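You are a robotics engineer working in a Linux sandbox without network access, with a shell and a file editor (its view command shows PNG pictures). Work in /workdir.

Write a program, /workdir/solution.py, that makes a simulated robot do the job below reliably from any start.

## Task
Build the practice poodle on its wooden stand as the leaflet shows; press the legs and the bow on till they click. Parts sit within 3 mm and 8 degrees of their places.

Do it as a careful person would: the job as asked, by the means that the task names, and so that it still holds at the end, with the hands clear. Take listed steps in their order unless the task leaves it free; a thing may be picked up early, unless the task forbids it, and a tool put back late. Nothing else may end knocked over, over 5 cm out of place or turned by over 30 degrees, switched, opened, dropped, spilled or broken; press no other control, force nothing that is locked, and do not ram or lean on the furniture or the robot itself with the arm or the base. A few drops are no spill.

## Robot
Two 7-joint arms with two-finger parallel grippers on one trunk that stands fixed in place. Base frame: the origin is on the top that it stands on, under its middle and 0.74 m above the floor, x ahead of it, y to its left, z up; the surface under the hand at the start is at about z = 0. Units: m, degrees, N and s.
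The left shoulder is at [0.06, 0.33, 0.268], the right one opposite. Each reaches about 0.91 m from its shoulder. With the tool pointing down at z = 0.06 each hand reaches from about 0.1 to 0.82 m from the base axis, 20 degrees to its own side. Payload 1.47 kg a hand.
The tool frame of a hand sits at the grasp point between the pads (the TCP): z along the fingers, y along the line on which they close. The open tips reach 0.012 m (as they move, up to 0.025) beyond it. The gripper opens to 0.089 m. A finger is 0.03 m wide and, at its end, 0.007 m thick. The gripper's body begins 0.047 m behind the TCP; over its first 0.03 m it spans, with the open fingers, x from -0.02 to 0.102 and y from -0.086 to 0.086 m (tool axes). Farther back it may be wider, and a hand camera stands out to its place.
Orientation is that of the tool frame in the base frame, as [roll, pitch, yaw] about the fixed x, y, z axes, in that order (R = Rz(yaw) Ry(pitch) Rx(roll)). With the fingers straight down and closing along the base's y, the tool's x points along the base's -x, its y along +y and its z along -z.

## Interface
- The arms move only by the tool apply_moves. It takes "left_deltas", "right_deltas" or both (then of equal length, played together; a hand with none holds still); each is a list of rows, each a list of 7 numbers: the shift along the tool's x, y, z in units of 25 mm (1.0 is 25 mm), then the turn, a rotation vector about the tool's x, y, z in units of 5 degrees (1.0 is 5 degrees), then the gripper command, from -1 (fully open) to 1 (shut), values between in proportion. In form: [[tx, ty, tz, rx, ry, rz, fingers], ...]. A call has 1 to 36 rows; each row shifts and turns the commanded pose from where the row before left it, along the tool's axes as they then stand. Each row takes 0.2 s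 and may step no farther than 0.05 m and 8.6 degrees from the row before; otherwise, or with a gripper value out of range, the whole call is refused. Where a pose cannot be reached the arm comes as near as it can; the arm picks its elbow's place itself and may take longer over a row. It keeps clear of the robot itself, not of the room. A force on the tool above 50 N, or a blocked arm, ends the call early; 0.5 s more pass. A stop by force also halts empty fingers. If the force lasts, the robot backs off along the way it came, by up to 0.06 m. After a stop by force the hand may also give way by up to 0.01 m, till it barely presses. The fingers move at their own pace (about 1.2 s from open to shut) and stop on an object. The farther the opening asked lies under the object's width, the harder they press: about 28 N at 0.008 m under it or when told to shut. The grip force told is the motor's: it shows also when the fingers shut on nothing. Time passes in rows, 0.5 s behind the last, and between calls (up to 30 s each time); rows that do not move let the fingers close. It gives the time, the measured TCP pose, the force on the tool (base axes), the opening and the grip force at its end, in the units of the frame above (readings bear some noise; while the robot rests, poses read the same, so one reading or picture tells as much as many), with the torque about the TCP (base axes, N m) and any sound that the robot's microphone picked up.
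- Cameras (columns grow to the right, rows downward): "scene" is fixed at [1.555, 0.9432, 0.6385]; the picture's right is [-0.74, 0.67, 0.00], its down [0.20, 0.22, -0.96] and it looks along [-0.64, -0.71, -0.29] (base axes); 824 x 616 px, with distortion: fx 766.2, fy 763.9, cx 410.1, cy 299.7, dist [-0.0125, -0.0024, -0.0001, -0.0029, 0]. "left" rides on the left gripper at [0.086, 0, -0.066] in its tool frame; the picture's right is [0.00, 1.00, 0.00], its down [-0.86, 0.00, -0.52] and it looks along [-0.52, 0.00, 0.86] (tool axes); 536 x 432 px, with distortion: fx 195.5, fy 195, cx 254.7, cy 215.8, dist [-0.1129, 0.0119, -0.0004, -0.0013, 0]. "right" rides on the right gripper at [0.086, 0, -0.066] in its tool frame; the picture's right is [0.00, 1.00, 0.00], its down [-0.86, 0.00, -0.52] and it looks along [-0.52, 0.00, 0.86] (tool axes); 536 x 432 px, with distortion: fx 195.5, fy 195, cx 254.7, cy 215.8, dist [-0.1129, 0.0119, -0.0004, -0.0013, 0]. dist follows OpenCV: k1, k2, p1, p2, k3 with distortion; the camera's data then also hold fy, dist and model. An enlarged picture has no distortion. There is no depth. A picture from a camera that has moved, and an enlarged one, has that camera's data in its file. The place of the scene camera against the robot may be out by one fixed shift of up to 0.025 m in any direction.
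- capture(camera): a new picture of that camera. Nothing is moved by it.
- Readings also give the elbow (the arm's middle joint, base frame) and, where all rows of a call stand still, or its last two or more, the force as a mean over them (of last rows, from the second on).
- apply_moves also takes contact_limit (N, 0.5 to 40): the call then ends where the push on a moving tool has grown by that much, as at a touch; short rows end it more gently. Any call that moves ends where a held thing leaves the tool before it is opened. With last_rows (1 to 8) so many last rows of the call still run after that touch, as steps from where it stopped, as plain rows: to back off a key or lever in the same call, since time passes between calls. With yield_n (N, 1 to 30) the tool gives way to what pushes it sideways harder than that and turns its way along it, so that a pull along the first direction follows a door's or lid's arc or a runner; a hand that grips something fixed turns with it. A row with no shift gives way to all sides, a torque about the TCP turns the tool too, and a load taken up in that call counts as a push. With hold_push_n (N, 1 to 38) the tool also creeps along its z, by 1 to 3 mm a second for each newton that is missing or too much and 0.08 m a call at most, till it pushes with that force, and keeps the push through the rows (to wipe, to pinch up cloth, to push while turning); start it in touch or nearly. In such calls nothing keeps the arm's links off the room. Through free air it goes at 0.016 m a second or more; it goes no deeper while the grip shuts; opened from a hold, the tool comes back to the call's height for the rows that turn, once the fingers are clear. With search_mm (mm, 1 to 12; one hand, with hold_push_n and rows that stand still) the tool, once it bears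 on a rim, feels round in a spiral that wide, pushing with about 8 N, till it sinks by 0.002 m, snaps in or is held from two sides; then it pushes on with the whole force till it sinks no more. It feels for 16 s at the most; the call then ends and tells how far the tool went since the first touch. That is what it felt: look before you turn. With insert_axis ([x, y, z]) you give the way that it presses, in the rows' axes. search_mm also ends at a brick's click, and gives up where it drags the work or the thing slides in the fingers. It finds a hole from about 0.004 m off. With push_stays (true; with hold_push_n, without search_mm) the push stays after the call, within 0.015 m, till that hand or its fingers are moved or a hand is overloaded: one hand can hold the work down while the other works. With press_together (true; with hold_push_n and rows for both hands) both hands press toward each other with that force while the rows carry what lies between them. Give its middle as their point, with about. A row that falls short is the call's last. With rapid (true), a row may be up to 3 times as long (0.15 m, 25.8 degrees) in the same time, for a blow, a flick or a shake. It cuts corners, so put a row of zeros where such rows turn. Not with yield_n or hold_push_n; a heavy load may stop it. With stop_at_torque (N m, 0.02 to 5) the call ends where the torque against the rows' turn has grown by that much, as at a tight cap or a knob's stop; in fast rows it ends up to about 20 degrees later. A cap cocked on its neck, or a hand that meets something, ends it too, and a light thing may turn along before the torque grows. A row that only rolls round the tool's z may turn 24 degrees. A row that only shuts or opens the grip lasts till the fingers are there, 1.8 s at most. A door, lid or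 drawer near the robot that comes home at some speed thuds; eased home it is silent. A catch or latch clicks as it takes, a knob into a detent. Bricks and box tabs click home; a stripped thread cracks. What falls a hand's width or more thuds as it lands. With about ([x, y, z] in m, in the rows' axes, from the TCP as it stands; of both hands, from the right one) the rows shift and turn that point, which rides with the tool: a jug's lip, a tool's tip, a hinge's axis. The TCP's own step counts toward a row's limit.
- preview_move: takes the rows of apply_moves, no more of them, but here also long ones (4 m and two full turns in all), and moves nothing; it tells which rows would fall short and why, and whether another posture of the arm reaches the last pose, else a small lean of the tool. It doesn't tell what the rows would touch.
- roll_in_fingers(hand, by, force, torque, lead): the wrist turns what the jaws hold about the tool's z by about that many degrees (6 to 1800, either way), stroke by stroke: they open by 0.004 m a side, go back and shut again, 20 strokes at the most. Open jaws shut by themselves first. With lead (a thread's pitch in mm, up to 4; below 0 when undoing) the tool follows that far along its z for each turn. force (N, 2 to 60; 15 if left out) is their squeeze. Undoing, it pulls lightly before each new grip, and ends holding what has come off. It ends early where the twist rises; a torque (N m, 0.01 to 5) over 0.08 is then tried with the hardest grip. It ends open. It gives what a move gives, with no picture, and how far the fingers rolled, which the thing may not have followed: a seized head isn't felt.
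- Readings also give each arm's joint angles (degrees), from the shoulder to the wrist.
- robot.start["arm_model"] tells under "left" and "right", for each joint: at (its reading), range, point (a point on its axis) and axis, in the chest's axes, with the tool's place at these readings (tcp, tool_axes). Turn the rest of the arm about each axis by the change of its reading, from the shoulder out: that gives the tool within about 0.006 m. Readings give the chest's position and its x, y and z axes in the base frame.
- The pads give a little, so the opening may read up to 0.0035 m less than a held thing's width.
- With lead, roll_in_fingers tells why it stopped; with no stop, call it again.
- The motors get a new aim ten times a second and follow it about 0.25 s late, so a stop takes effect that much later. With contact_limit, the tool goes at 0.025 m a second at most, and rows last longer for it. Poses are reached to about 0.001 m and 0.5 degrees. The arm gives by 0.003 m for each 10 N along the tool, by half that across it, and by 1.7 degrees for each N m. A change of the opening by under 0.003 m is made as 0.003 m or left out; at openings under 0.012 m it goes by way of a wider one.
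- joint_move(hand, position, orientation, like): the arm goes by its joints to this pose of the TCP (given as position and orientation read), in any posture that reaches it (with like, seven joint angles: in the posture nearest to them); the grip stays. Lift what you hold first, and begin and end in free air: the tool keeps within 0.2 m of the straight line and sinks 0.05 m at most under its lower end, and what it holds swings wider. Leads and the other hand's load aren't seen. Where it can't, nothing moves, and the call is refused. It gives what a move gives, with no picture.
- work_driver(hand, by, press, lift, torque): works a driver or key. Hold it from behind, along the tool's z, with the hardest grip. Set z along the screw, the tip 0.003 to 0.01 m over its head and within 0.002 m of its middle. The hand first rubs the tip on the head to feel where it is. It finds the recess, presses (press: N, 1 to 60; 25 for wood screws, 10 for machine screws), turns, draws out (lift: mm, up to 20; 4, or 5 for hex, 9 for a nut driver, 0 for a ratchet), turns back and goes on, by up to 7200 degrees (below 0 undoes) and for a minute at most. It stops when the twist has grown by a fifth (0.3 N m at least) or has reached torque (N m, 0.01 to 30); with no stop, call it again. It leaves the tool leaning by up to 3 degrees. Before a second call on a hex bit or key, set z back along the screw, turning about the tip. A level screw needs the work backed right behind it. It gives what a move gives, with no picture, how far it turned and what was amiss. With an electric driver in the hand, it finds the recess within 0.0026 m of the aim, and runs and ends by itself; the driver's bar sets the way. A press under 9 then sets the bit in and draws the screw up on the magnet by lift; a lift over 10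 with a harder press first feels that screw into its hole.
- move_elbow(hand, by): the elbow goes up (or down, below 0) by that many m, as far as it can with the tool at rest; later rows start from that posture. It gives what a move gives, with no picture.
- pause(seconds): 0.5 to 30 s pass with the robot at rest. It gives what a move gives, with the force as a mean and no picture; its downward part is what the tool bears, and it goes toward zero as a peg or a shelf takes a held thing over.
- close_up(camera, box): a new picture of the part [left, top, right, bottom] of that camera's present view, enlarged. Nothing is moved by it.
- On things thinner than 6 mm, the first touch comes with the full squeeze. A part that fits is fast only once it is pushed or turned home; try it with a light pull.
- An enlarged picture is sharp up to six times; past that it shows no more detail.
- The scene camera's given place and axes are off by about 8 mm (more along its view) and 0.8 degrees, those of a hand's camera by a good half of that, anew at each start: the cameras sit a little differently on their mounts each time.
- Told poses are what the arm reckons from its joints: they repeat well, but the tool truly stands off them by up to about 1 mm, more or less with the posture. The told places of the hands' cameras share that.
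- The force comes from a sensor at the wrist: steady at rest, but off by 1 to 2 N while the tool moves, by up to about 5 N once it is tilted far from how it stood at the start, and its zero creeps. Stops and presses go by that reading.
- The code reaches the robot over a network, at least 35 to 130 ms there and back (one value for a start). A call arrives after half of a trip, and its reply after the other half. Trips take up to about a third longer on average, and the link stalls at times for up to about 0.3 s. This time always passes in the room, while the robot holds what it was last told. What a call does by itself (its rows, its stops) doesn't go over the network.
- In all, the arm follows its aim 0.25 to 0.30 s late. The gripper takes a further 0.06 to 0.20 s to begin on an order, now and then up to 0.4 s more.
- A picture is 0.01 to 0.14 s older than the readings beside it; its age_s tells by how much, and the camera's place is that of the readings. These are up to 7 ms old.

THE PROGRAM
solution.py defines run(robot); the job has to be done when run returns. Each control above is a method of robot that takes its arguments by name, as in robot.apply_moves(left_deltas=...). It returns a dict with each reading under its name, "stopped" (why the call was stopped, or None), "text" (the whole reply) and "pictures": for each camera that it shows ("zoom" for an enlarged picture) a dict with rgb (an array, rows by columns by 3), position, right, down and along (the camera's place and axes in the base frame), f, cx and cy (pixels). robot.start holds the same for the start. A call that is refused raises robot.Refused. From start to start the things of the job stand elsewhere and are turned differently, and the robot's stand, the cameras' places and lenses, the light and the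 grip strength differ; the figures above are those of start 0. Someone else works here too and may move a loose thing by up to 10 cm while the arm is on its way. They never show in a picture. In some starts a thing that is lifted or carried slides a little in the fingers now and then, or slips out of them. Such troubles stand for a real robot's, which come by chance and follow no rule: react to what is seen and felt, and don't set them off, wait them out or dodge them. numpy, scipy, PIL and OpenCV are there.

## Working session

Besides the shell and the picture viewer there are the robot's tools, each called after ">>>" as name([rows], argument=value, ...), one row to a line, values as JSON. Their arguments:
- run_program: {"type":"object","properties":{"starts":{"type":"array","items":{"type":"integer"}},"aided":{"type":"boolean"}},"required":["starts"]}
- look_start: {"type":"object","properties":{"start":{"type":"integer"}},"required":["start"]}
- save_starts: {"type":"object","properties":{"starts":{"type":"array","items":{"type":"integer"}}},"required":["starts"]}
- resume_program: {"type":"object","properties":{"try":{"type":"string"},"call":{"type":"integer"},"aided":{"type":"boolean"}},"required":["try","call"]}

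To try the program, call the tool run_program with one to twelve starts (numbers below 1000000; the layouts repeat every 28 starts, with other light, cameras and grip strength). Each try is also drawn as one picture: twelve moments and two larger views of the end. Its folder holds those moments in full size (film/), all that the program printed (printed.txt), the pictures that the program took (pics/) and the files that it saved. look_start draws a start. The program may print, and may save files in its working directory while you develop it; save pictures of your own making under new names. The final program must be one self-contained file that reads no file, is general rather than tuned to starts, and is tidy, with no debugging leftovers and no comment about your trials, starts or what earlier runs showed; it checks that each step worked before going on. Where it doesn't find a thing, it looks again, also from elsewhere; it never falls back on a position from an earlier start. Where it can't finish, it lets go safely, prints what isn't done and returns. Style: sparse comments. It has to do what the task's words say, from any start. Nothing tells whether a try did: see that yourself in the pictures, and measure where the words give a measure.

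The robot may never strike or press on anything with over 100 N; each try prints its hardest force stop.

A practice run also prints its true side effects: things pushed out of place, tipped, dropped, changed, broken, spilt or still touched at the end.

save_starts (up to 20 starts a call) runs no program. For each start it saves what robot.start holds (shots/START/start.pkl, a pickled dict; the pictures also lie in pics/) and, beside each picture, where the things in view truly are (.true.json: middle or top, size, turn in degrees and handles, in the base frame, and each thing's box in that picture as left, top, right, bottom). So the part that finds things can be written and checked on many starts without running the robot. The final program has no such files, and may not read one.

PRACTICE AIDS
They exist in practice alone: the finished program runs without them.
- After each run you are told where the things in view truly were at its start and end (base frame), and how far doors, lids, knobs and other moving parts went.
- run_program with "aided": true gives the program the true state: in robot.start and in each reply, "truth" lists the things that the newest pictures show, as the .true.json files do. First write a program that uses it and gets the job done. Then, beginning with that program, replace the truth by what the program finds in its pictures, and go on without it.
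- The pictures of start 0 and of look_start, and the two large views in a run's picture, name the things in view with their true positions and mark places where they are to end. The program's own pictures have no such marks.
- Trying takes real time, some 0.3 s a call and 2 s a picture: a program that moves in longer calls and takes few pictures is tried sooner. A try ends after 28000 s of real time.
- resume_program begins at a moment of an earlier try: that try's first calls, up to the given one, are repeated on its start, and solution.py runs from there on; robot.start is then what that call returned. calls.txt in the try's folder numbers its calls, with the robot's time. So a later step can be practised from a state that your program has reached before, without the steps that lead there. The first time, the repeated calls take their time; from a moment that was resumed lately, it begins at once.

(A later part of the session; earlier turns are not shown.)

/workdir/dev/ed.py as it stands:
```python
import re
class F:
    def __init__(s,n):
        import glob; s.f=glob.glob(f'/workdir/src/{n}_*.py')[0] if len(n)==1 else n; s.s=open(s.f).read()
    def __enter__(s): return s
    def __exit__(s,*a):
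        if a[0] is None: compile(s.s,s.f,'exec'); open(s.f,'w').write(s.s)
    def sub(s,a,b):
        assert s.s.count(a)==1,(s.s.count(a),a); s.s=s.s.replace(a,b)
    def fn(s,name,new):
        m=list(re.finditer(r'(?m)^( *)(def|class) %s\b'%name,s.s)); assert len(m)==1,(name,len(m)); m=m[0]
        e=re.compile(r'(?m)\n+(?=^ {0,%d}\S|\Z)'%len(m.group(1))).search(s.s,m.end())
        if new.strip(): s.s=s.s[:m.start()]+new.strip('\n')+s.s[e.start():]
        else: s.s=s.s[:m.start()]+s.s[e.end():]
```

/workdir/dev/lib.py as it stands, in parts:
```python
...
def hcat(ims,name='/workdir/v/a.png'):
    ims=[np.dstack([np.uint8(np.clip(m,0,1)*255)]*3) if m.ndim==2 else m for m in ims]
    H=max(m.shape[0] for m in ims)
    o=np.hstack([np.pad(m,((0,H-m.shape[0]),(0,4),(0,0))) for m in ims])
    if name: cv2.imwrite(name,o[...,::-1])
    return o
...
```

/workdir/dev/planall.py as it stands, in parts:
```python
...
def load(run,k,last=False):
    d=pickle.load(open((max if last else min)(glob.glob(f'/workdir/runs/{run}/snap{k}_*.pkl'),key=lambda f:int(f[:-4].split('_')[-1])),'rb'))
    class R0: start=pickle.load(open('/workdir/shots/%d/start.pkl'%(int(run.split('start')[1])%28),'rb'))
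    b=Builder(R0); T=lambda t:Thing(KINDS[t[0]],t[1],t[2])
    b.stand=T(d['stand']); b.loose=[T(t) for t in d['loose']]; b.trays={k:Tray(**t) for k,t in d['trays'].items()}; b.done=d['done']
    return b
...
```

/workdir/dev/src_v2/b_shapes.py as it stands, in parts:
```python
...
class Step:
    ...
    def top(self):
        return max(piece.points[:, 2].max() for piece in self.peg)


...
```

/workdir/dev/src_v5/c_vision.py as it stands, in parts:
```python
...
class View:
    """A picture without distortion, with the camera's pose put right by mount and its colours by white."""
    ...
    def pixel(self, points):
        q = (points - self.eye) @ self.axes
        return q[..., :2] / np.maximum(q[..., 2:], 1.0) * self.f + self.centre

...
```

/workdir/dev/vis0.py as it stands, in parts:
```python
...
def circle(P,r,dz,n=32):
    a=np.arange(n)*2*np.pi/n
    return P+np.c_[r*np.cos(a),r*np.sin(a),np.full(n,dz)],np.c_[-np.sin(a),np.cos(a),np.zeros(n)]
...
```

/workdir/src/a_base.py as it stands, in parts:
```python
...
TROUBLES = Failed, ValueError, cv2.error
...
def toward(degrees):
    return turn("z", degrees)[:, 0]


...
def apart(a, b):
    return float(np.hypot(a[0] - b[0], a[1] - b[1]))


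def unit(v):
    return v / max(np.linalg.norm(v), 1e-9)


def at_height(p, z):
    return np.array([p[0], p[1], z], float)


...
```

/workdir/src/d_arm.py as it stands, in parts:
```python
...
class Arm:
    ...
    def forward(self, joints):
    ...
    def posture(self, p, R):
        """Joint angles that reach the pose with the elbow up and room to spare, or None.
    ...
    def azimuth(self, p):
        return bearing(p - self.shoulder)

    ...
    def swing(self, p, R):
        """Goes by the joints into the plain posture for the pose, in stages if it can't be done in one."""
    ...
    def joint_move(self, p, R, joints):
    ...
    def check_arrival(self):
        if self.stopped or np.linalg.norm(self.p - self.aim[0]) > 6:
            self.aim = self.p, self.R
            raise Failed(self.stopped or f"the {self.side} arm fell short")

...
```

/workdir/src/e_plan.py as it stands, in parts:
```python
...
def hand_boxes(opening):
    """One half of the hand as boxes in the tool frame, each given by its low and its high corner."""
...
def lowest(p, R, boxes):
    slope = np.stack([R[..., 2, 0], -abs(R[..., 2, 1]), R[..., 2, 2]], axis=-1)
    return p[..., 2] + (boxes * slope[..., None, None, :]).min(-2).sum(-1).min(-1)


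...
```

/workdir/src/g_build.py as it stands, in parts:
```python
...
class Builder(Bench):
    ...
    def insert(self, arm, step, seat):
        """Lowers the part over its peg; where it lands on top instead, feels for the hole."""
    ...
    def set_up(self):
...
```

View /workdir/runs/043_start5034/film.png

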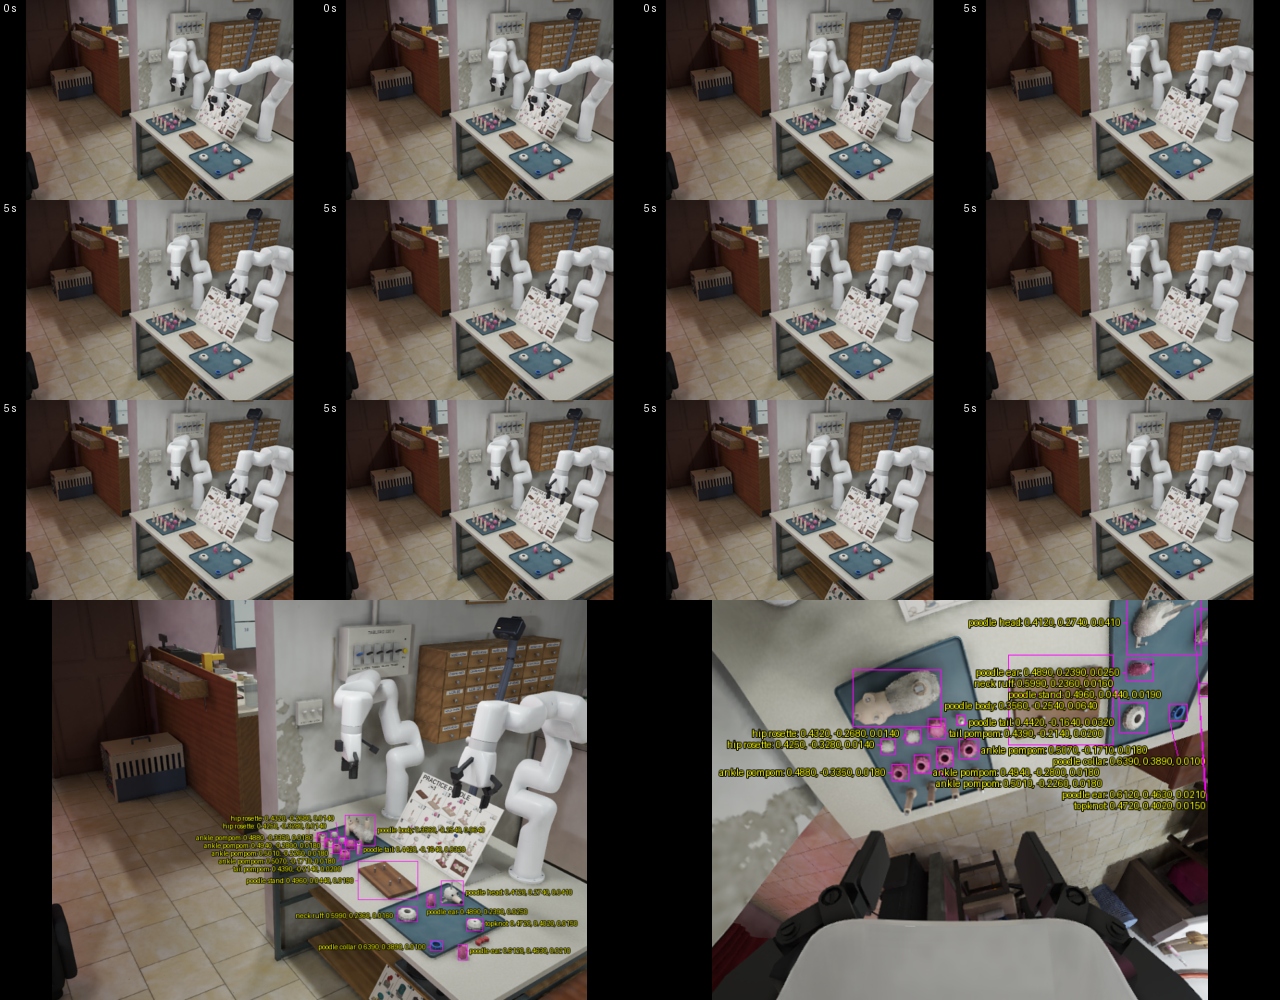

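```bash
cd /workdir && cat > dev/x2.py <<'E'
import sys; sys.path.insert(0,'/workdir/dev')
from lib import *
rows={'left':[],'right':[]}
for d in glob.glob('shots/*'):
    n=int(d.split('/')[1])
    class R0: start=pickle.load(open(d+'/start.pkl','rb'))
    for side in rows:
        a=Arm(R0,side); g=a.posture(*a.station); j=a.joints
        mid=np.array([j[0],0,j[2],85,0,75,j[6]])
        def stats(way):
            F=[a.forward(q) for q in way]
            return [min(f[3][2][1]*(1 if side=='right' else -1) for f in F), min(lowest(f[0],f[1],hand_boxes(89)) for f in F)-lowest(*F[0][:2],hand_boxes(89))]
        rows[side].append([n,*a.p,*j,*stats(np.linspace(j,g,20)),*stats(np.r_[np.linspace(j,mid,20),np.linspace(mid,g,20)]),*a.forward(mid)[0]])
np.set_printoptions(precision=0)
for s,r in rows.items():
    r=np.array(r); print(s,'\n',r.min(0),'\n',r.max(0)); print(r[np.argsort(r[:,11])[:7]]); print('low',r[np.argsort(r[:,3])[:4]])
E
python dev/x2.py
```

```text
left 
 [   0.  332.   89.  247.   34.  -52.  -66.  113.  -38.   66. -157. -559.    0. -559.    0.  453.  -44.  462.] 
 [5079.  458.  273.  351.  106.   -7.   -4.  133.   -1.   98. -129. -351.    0. -349.    0.  572.  150.  462.]
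[[  10.  389.  250.  342.   90.  -52.  -47.  121.  -35.   98. -129. -559.    0. -559.    0.  453.  -44.  462.]
 [5050.  413.  268.  292.   78.  -43.  -50.  127.  -32.   84. -140. -524.    0. -524.    0.  540.   78.  462.]
 [5075.  411.  213.  306.   89.  -41.  -52.  123.  -31.   86. -132. -524.    0. -524.    0.  489.   -2.  462.]
 [5073.  458.  188.  281.  106.  -42.  -66.  117.  -38.   84. -129. -518.    0. -518.    0.  475.  -20.  462.]
 [5028.  422.  191.  304.   95.  -40.  -56.  121.  -32.   85. -130. -515.    0. -515.    0.  476.  -18.  462.]
 [5056.  423.  188.  301.   96.  -39.  -56.  121.  -32.   85. -130. -514.    0. -514.    0.  477.  -18.  462.]
 [5078.  418.  199.  306.   91.  -38.  -53.  122.  -30.   85. -132. -512.    0. -512.    0.  488.   -4.  462.]]
low [[5076.  435.  158.  247.   47.  -12.  -21.  126.   -5.   66. -151. -376.    0. -376.    0.  547.   90.  462.]
 [5039.  428.  176.  249.   38.  -15.  -14.  128.   -4.   66. -154. -375.    0. -375.    0.  556.  110.  462.]
 [   0.  427.  180.  254.   43.  -16.  -18.  128.   -5.   67. -153. -384.    0. -384.    0.  555.  107.  462.]
 [5061.  446.  122.  254.   41.   -7.  -12.  120.   -2.   67. -150. -355.    0. -354.    0.  536.   69.  462.]]
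right 
 [   0.  342. -679.  216.  -44.  -52.  -76.   82.  -50.   66. -169. -552.    0. -551.    0.  462. -695.  462.] 
 [5079.  665.  -77.  352.  107.   33.   40.  133.    2.   90.  138. -331.    0. -330.    0.  595.    7.  462.]
[[5064.  535. -308.  261.  107.  -52.  -76.  108.  -50.   90. -140. -552.    0. -551.    0.  524.  -48.  462.]
 [5033.  428. -319.  255.   74.  -44.  -56.  130.  -36.   80. -146. -526.    0. -526.    0.  577. -166.  462.]
 [   1.  412. -212.  309.   89.  -41.  -51.  123.  -31.   86. -132. -521.    0. -521.    0.  491.    1.  462.]
 [5061.  413. -211.  318.   89.  -40.  -51.  121.  -30.   87. -132. -520.    0. -520.    0.  487.    6.  462.]
 [5030.  444. -298.  252.   77.  -39.  -59.  128.  -34.   77. -146. -511.    0. -511.    0.  574. -155.  462.]
 [  21.  498. -303.  254.   92.  -36.  -72.  118.  -35.   77. -148. -504.    0. -504.    0.  573. -152.  462.]
 [  18.  458. -206.  313.   94.  -31.  -60.  114.  -27.   83. -139. -482.    0. -482.    0.  513.  -31.  462.]]
low [[5026.  665. -330.  216.  -29.   33.   40.   82.  -21.   73. -168. -406.    0. -406.    0.  593. -229.  462.]
 [  14.  665. -330.  216.  -26.   31.   36.   82.  -18.   72. -169. -397.    0. -397.    0.  595. -241.  462.]
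 [5054.  665. -330.  216.  -29.   33.   40.   82.  -21.   73. -168. -406.    0. -406.    0.  593. -229.  462.]
 [5040.  469. -180.  248.  102.  -28.  -71.  120.  -27.   72. -138. -463.    0. -463.    0.  526.  -51.  462.]]
```

```bash
cd /workdir && grep -H "was blocked" runs/*/log.txt | grep -v TROUBLE | sed -E 's/ +/ /g; s/F \[[^]]*\]//; s/\{.stopped.*//' | cut -c1-170 | head -20; cat > dev/x2.py <<'E'
import sys; sys.path.insert(0,'/workdir/dev')
from lib import *
out={}
for d in glob.glob('shots/*'):
    n=int(d.split('/')[1])
    class R0: start=pickle.load(open(d+'/start.pkl','rb'))
    a=Arm(R0,'right'); l=Arm(R0,'left'); top=a.forward(a.joints)[3][2]-a.shoulder
    out.setdefault(n%28,[]).append('r%d az%d top(%d,%d)'%(apart(a.p,a.shoulder),a.azimuth(a.p),*top[:2]))
    if n<28: out[n].insert(0,str((np.array(R0.start['pictures']['scene']['position'])*1000).astype(int)))
for k in sorted(out): print(k,*out[k],sep=' | ')
E
python dev/x2.py
```

```text
runs/009_start14/log.txt:[2 8] r apply 14 {} [ 499.9 -330.7 398.8] [-179.8, -0.1, 179.9]  w 89.0 0.0 [-107, 14, 118, 94, -12, 92, -169] 
runs/009_start14/log.txt:<run_path>.Failed: the right arm fell short: stopped in row 14 (right hand): the arm was blocked (forearm on something outside); the commanded po
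runs/010_start0/log.txt:[2 7] r joint 0 [ 411.9 -268.2 363.1] [179.9, -2.8, 99.7]  w 88.9 0.0 [17, -23, -7, 117, 0, 85, -88] 
runs/011_start0/log.txt:[2 5] r joint 0 [ 432.6 -212.2 337.6] [173.6, -2.0, 132.5]  w 88.9 0.0 [34, -22, -16, 121, -1, 75, -112] 
runs/011_start0/log.txt:[18 31] r joint 0 [ 429.2 -212. 334.8] [173.9, -2.1, 130.6]  w 88.9 0.1 [27, -22, -10, 122, 0, 74, -112] 
runs/011_start0/log.txt:[32 53] r joint 0 [ 352.7 -330.1 419.6] [-179.5, -16.4, 4.8]  w 88.9 0.0 [-2, -46, 0, 128, 2, 82, -6] 
runs/011_start7/log.txt:[2 9] r joint 0 [ 361.8 -337.8 405.8] [172.8, -15.7, 30.6]  w 88.8 0.1 [-4, -46, 0, 130, 3, 78, -33] 
runs/011_start7/log.txt:[18 31] r joint 0 [ 366.4 -340.6 403.9] [173.5, -16.3, 26.4]  w 88.8 0.0 [-5, -45, 0, 130, 3, 77, -30] 
runs/011_start7/log.txt:[32 54] r joint 0 [ 340.8 -331.4 426. ] [-179.5, -17.3, 5.8]  w 88.8 0.1 [-2, -49, 0, 128, 2, 83, -8] 
runs/016_start9/log.txt:[389 563] l joint 0 [747.5 -88.6 105.3] [178.0, -21.9, -24.3]  w 88.8 0.0 [31, 68, 0, 37, -1, 51, 7] 
runs/043_start5034/log.txt:[2 5] r joint 0 [ 459. -212.3 333.3] [176.9, 2.1, 154.8]  w 88.7 0.0 [81, -28, -51, 115, -22, 79, -119] 
0 | [1555  943  638] | r386 az20 top(-71,-58) | r367 az32 top(-77,-77) | r435 az20 top(27,-133) | r432 az27 top(-30,-38)
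1 | [1123 1083  744] | r349 az30 top(-70,-115) | r423 az26 top(-28,-61) | r398 az22 top(-39,-90) | r370 az18 top(-3,-191)
2 | [1640  779  940] | r396 az22 top(-39,-90) | r357 az16 top(-66,-136) | r314 az26 top(-110,-116) | r405 az23 top(-34,-79)
3 | [1341  921 1305] | r409 az24 top(-49,-51) | r453 az30 top(-18,-9) | r363 az32 top(-97,-54) | r406 az37 top(-50,-51)
4 | [1559  949  665] | r378 az34 top(-58,-85) | r329 az28 top(-76,-138) | r428 az26 top(-25,-54) | r377 az19 top(-53,-116)
5 | [1594 1275 1030] | r397 az22 top(-64,-51) | r392 az21 top(-67,-54) | r448 az29 top(-23,-14) | r411 az24 top(-34,-76)
6 | [1520  858 1482] | r385 az20 top(-48,-107) | r389 az21 top(-45,-102) | r516 az-42 top(26,-25) | r348 az30 top(-65,-120)
7 | [ 935 1094 1179] | r512 az27 top(39,1) | r384 az34 top(-57,-78) | r454 az30 top(-16,-8) | r469 az26 top(-5,-2)
8 | [1092 1125  706] | r381 az20 top(-50,-111) | r420 az25 top(-26,-61) | r374 az33 top(-59,-89) | r399 az22 top(-37,-87)
9 | [1084  994 1031] | r355 az31 top(-67,-109) | r419 az19 top(16,-148) | r348 az30 top(-65,-119) | r364 az17 top(-61,-128)
10 | [1694  817  651] | r402 az36 top(-51,-55) | r353 az31 top(-107,-52) | r362 az32 top(-98,-54) | r359 az31 top(-102,-55)
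11 | [2033  724 1480] | r357 az31 top(-66,-105) | r385 az20 top(-48,-106) | r359 az17 top(-63,-134) | r332 az28 top(-74,-134)
12 | [1224 1333  988] | r373 az19 top(-55,-120) | r351 az15 top(-71,-143) | r399 az22 top(-40,-90)
13 | [854 826 776] | r347 az30 top(-66,-121) | r337 az29 top(-71,-132) | r377 az19 top(-53,-117)
14 | [1265 1130  788] | r605 az0 top(138,-76) | r605 az0 top(137,-67) | r605 az0 top(138,-76)
15 | [1646  852  816] | r355 az16 top(-67,-137) | r359 az16 top(-64,-133) | r361 az17 top(-63,-132)
16 | [1558  995  751] | r402 az36 top(-53,-53) | r403 az37 top(-52,-53) | r400 az36 top(-52,-57)
17 | [1305  755 1252] | r395 az22 top(-42,-96) | r317 az26 top(-83,-148) | r395 az22 top(-40,-93) | r357 az16 top(-65,-135)
18 | [1522  408  963] | r352 az15 top(-70,-143) | r384 az4 top(-40,-180) | r347 az15 top(-72,-147) | r417 az17 top(10,-151)
19 | [1394  599  612] | r357 az31 top(-66,-108) | r388 az21 top(-45,-102) | r382 az20 top(-47,-106) | r319 az26 top(-80,-145)
20 | [1024  807  822] | r397 az36 top(-51,-61) | r348 az30 top(-92,-87) | r376 az33 top(-60,-87) | r378 az34 top(-58,-84)
21 | [475 854 829] | r438 az3 top(4,-173) | r351 az15 top(-70,-143) | r367 az1 top(-57,-196) | r372 az18 top(-2,-189)
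22 | [1761  503 1350] | r436 az27 top(-30,-30) | r416 az25 top(-29,-68) | r421 az20 top(16,-143) | r396 az22 top(-41,-94)
23 | [1569  441  888] | r391 az35 top(-62,-59) | r411 az24 top(-53,-41) | r411 az38 top(-50,-44) | r381 az34 top(-79,-51)
24 | [1233  960  914] | r369 az18 top(-58,-124) | r476 az2 top(68,-221) | r389 az21 top(-43,-99) | r359 az16 top(-65,-136) | r427 az16 top(20,-151)
25 | [1021  787  622] | r341 az29 top(-85,-107) | r411 az24 top(-32,-74) | r377 az33 top(-59,-86) | r355 az31 top(-66,-110)
26 | [1622 1232  883] | r419 az25 top(-26,-61) | r418 az25 top(-37,-56) | r406 az23 top(-57,-44) | r396 az22 top(-69,-43)
27 | [1177 1384 1011] | r385 az20 top(-48,-107) | r365 az17 top(-73,-105) | r369 az18 top(-57,-122) | r421 az25 top(-27,-62)
```

```bash
cd /workdir && ls runs/043_start5034/film; cat > dev/x3.py <<'E'
import sys; sys.path.insert(0,'/workdir/dev')
from lib import *
ims=[]
for n in (5034,0,21):
    class R0: start=pickle.load(open(f'shots/{n}/start.pkl','rb'))
    v=View(R0.start['pictures']['scene'],np.zeros(6),np.full(3,200.)); im=cv2.resize(np.ascontiguousarray(v.rgb),None,fx=2,fy=2,interpolation=cv2.INTER_CUBIC)
    if n==5034: im=cv2.resize(cv2.imread(sorted(glob.glob('runs/043_start5034/film/*'))[-3])[...,::-1],im.shape[1::-1],interpolation=cv2.INTER_CUBIC).copy()
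    for y in (-400,-500,-600):
        for x in (-100,100,300,500):
            u=tuple(int(2*c) for c in v.pixel(np.array([x,y,0.]))); cv2.circle(im,u,2,(255,0,0),-1)
        cv2.putText(im,str(y),u,0,0.4,(255,0,0))
    c=(2*v.pixel(np.array([100,-400,350.]))).astype(int); ims.append(im[max(c[1]-380,0):c[1]+380,max(c[0]-300,0):c[0]+300])
hcat(ims)
E
python dev/x3.py
```

```text
00_0s.png
01_0s.png
02_0s.png
03_5s.png
04_5s.png
05_5s.png
06_5s.png
07_5s.png
08_5s.png
09_5s.png
10_5s.png
11_5s.png
```

View /workdir/v/a.png

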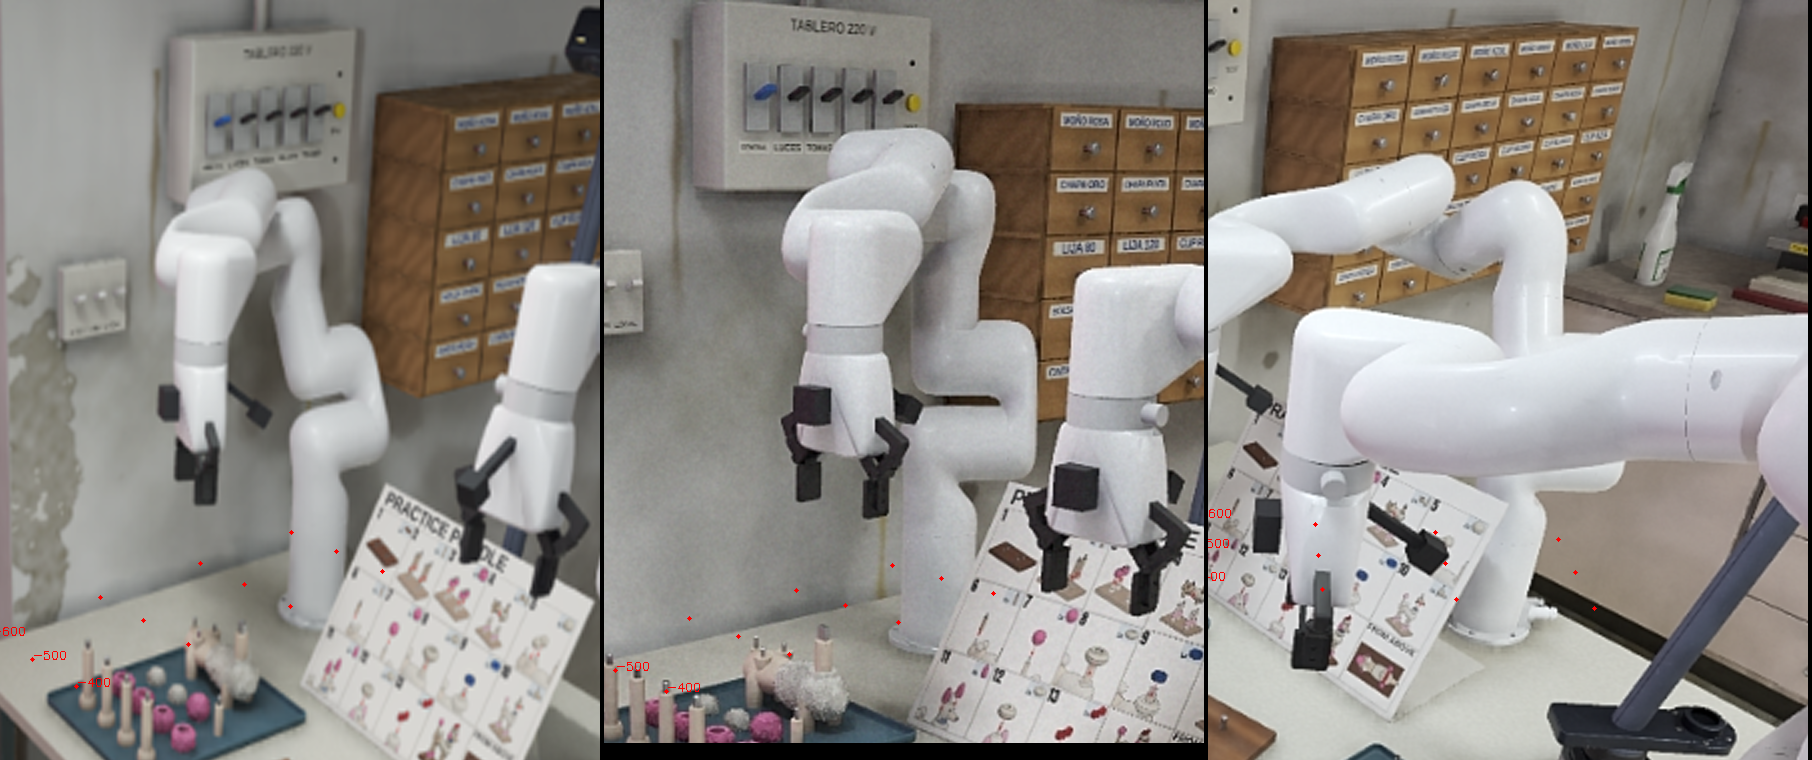

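```bash
cd /workdir && cat > dev/x4.py <<'E'
import sys; sys.path.insert(0,'/workdir/dev')
from lib import *
np.set_printoptions(precision=0)
def sc(n):
    class R0: start=pickle.load(open(f'shots/{n}/start.pkl','rb'))
    v=View(R0.start['pictures']['scene'],np.zeros(6),np.full(3,200.)); c=(2*v.pixel(np.array([100,-400,350.]))).astype(int)
    return v,np.array([max(c[0]-300,0),max(c[1]-380,0)]),Arm(R0,'right')
def hit(v,o,uv,k,val):
    d=v.axes@np.r_[((o+uv)/2-v.centre)/v.f,1]; return v.eye+d*(val-v.eye[k])/d[k]
v,o,a=sc(5034)
e=[hit(v,o,uv,2,0) for uv in ((0,645),(285,552))]; print('edge',e); yw=np.mean([p[1] for p in e])
b=hit(v,o,(168,198),1,yw); print('box back low',b,'front low',hit(v,o,(191,203),0,b[0])); yf=hit(v,o,(191,203),0,b[0])[1]; print('other',hit(v,o,(348,183),1,yf),'levers',hit(v,o,(222,122),1,yf+15))
c=hit(v,o,(358,372),1,yw); print('cab back low',c,'front',hit(v,o,(421,396),0,c[0]))
v,o,_=sc(0); o=o-[604,0]
e=[hit(v,o,uv,2,0) for uv in ((604,655),(900,595))]; print('edge',e); yw=np.mean([p[1] for p in e])
b=hit(v,o,(695,188),1,yw); print('box back low',b,'front low',hit(v,o,(727,192),0,b[0]))
c=hit(v,o,(956,104),1,yw); print('cab back top',c,'front',hit(v,o,(1052,106),0,c[0]))
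def lobe(q):
    _,_,ax,pts=a.forward(np.array(q,float)); s=-np.sign(a.forward(np.zeros(7))[2][3][1])
    e=pts[3]+ax[3]*(ax[3]@(pts[2]-pts[3])); return e+s*95*ax[3]
print('start',lobe(a.joints),'blocked',lobe([81,-28,-51,115,-22,79,-119]),'station',lobe(a.posture(*a.station)))
print('old blocks',lobe([17,-23,-7,117,0,85,-88]),lobe([34,-22,-16,121,-1,75,-112]))
print(np.array([lobe(q) for q in np.linspace(a.joints,a.posture(*a.station),11)]).T)
j=a.joints; mid=[j[0],0,a.azimuth(a.p)-j[0],100,0,90,j[6]]
print(np.array([lobe(q) for q in np.linspace(j,mid,11)]).T)
print(np.array([lobe(q) for q in np.linspace(mid,a.posture(*a.station),11)]).T)
E
python dev/x4.py
```

```text
edge [array([ 509., -566.,    0.]), array([ -35., -550.,    0.])]
box back low [ 213. -558.  594.] front low [ 213. -511.  594.]
other [ -92. -511.  584.] levers [ 174. -496.  699.]
cab back low [-189. -558.  267.] front [-189. -426.  260.]
edge [array([ 475., -558.,    0.]), array([   6., -484.,    0.])]
box back low [ 346. -521.  570.] front low [ 346. -462.  567.]
cab back top [-121. -521.  670.] front [-121. -357.  666.]
start [ 173. -515.  493.] blocked [ 132. -517.  508.] station [  15. -396.  570.]
old blocks [  16. -449.  554.] [  47. -467.  549.]
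[[ 173.  142.  112.   85.   61.   41.   27.   17.   12.   12.   15.]
 [-515. -519. -517. -510. -498. -483. -465. -446. -428. -411. -396.]
 [ 493.  503.  513.  523.  532.  540.  548.  555.  561.  566.  570.]]
[[ 173.  170.  168.  165.  162.  159.  156.  153.  149.  146.  142.]
 [-515. -505. -495. -484. -474. -462. -451. -439. -426. -414. -401.]
 [ 493.  502.  511.  519.  526.  533.  540.  546.  552.  557.  561.]]
[[ 142.  138.  131.  119.  105.   89.   71.   54.   38.   25.   15.]
 [-401. -414. -425. -435. -442. -446. -445. -439. -429. -414. -396.]
 [ 561.  559.  557.  556.  556.  557.  559.  561.  564.  567.  570.]]
```

```bash
cd /workdir && python - <<'E'
import sys; sys.path.insert(0,'dev')
from ed import F
with F('d') as f:
    f.sub('''            for between in np.linspace(self.joints, joints, 5)[1:-1]:
                self.joint_move(*self.forward(between)[:2], between)
                self.check_arrival()
            self.joint_move(p, R, joints)
        self.check_arrival()
''','''            self.pass_through(np.linspace(self.joints, joints, 5)[1:-1])
            self.joint_move(p, R, joints)
        self.check_arrival()

    def pass_through(self, postures):
        for joints in np.array(postures, float):
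            self.joint_move(*self.forward(joints)[:2], joints)
            self.check_arrival()

    def unwind(self):
        """Stands the upper arm upright before turning it, so that the elbow doesn't sweep along the wall."""
        first, *_, last = self.joints
        upright = first, 0, self.azimuth(self.p) * self.model["axis"][0][2] - first, 95, 0, 90, last
        self.pass_through([upright, (-20, 0, 30, 95, 0, 90, 0)])
''')
with F('g') as f:
    f.sub('''        for arm in self.arms.values():
            arm.swing(*arm.station)
''','''        for arm in self.arms.values():
            if arm.side == "right":
                arm.unwind()
            arm.swing(*arm.station)
''')
with F('z') as f:
    f.sub('''        builder.set_up()
''','''        try:
            builder.set_up()
        except TROUBLES as trouble:
            print(f"setting up: {trouble}")
            builder.set_up()
''')
E
cat > dev/x2.py <<'E'
import sys; sys.path.insert(0,'/workdir/dev')
from lib import *
rows=[]
for d in glob.glob('shots/*'):
    n=int(d.split('/')[1])
    class R0: start=pickle.load(open(d+'/start.pkl','rb'))
    a=Arm(R0,'right'); W=[a.joints]; a.pass_through=W.extend; a.unwind(); g=a.posture(*a.station); W.append(g)
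    def lobe(q):
        _,_,ax,pts=a.forward(np.array(q,float)); s=-np.sign(a.forward(np.zeros(7))[2][3][1])
        return pts[3]+ax[3]*(ax[3]@(pts[2]-pts[3]))+s*95*ax[3]
    def worst(way):
        L=np.array([lobe(q) for q in way]); F=[a.forward(q) for q in way]
        return min((L@toward(90+t)).min()-min(L[0]@toward(90+t),L[-1]@toward(90+t)) for t in (-9,0,9)), min(lowest(f[0],f[1],hand_boxes(89)) for f in F)-lowest(*F[0][:2],hand_boxes(89)), min((f[0]+f[1]@a.camera)[1] for f in F)
    rows.append([n,n%28,*lobe(a.joints),*worst(np.linspace(a.joints,g,30)),*worst(np.vstack([np.linspace(p,q,15) for p,q in zip(W,W[1:])]))])
np.set_printoptions(precision=0); r=np.array(rows); print(r[np.argsort(r[:,5])[:10]]); print(r[np.argsort(r[:,8])[:6]]); print(r[np.argsort(r[:,9])[:3]]); print(r[np.argsort(r[:,10])[:5]])
E
python dev/x2.py
```

```text
[[5064.   24.  213. -576.  385.  -25.    0. -330.    0.   -2. -330.]
 [5075.    7.  144. -394.  562.  -18.    0. -330.  -19.    0. -330.]
 [5015.    3.  134. -395.  564.  -18.    0. -330.  -19.    0. -330.]
 [   7.    7.  137. -393.  564.  -18.    0. -330.  -19.    0. -330.]
 [5006.   22.  122. -418.  562.  -17.    0. -330.   -0.    0. -330.]
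 [5073.    5.  129. -401.  565.  -16.    0. -330.  -13.    0. -330.]
 [5040.    0.  180. -510.  494.  -15.    0. -330.    0.    0. -330.]
 [   0.    0.  122. -426.  559.  -15.    0. -330.   -0.    0. -330.]
 [5044.    4.  128. -440.  553.  -13.    0. -330.    0.    0. -330.]
 [5063.   23.  109. -417.  564.  -12.    0. -330.   -0.    0. -330.]]
[[   7.    7.  137. -393.  564.  -18.    0. -330.  -19.    0. -330.]
 [5047.    7.  191. -386.  546.  -12.    0. -330.  -19.    0. -330.]
 [5075.    7.  144. -394.  562.  -18.    0. -330.  -19.    0. -330.]
 [5015.    3.  134. -395.  564.  -18.    0. -330.  -19.    0. -330.]
 [5073.    5.  129. -401.  565.  -16.    0. -330.  -13.    0. -330.]
 [5063.   23.  109. -417.  564.  -12.    0. -330.   -0.    0. -330.]]
[[5064.   24.  213. -576.  385.  -25.    0. -330.    0.   -2. -330.]
 [5061.   21.  158. -552.  465.   -4.    0. -331.    0.   -1. -331.]
 [5030.   18.  103. -572.  461.    0.    0. -331.    0.    0. -331.]]
[[   6.    6.   62. -461.  552.    0.    0. -678.    0.    0. -678.]
 [5055.   15.   81. -530.  507.    0.    0. -331.    0.    0. -331.]
 [5053.   13.   87. -508.  524.    0.    0. -331.    0.    0. -331.]
 [5061.   21.  158. -552.  465.   -4.    0. -331.    0.   -1. -331.]
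 [5042.    2.  117. -469.  542.   -3.    0. -331.   -0.    0. -331.]]
```

```bash
cd /workdir && python - <<'E'
import sys; sys.path.insert(0,'dev')
from ed import F
with F('d') as f:
    f.fn('links','''
    def links(self, joints):
        """Points along the upper arm, forearm, wrist, camera's bracket, foot and elbow's housing."""
        tcp, R, axes, points = self.forward(joints)
        shoulder, top, end = points[0], points[2], points[5]
        elbow = end + axes[4] * (axes[4] @ (points[3] - end))
        wrist, palm = tcp - 260 * R[:, 2], tcp - 50 * R[:, 2]
        housing = (top + elbow) / 2 + 85 * unit(np.cross(end - top, top - shoulder))
        return np.linspace([shoulder, elbow, wrist, palm, shoulder, elbow],
                           [top, end, palm, tcp + R @ self.camera, at_height(shoulder, 0), housing], 12, axis=1)
''')
E
python - <<'E'
import sys; sys.path.insert(0,'/workdir/dev')
from lib import *
class R0: start=pickle.load(open('/workdir/shots/6/start.pkl','rb'))
for s in 'left','right':
    a=Arm(R0,s); print(a.links(a.posture(*a.station))[:,[0,-1]].reshape(6,6).round())
E
timeout 560 python dev/hoverall.py 043_start5018 043_start5005 043_start5001
```

```text
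[[ 60. 330. 268. -28. 330. 548.]
 [ 20. 330. 641. 362. 330. 650.]
 [435. 330. 676. 471. 330. 469.]
 [471. 330. 469. 553. 330. 500.]
 [ 60. 330. 268.  60. 330.   0.]
 [ 20. 330. 641.  -4. 245. 594.]]
[[  60. -330.  268.  -26. -298.  546.]
 [  22. -295.  639.  363. -323.  650.]
 [ 435. -330.  676.  472. -330.  469.]
 [ 472. -330.  469.  554. -330.  501.]
 [  60. -330.  268.   60. -330.    0.]
 [  22. -295.  639.  -10. -381.  600.]]
043_start5018 6 legg:(5s) earr:r(11s) earr:r(12s) topkt:r(8s) boww:rR
043_start5005 21 collr:r(6s) earr:(4s) earr:r(16s) topkt:r(5s) boww:r
043_start5001 17 boww:lR
```

```bash
cd /workdir && python dev/build.py && rm -f runs/03[0-8]_*/log.pkl; df -h /workdir | tail -1
```

```text
1684 lines
/dev/vda        252G   17G   66G  20% /
```

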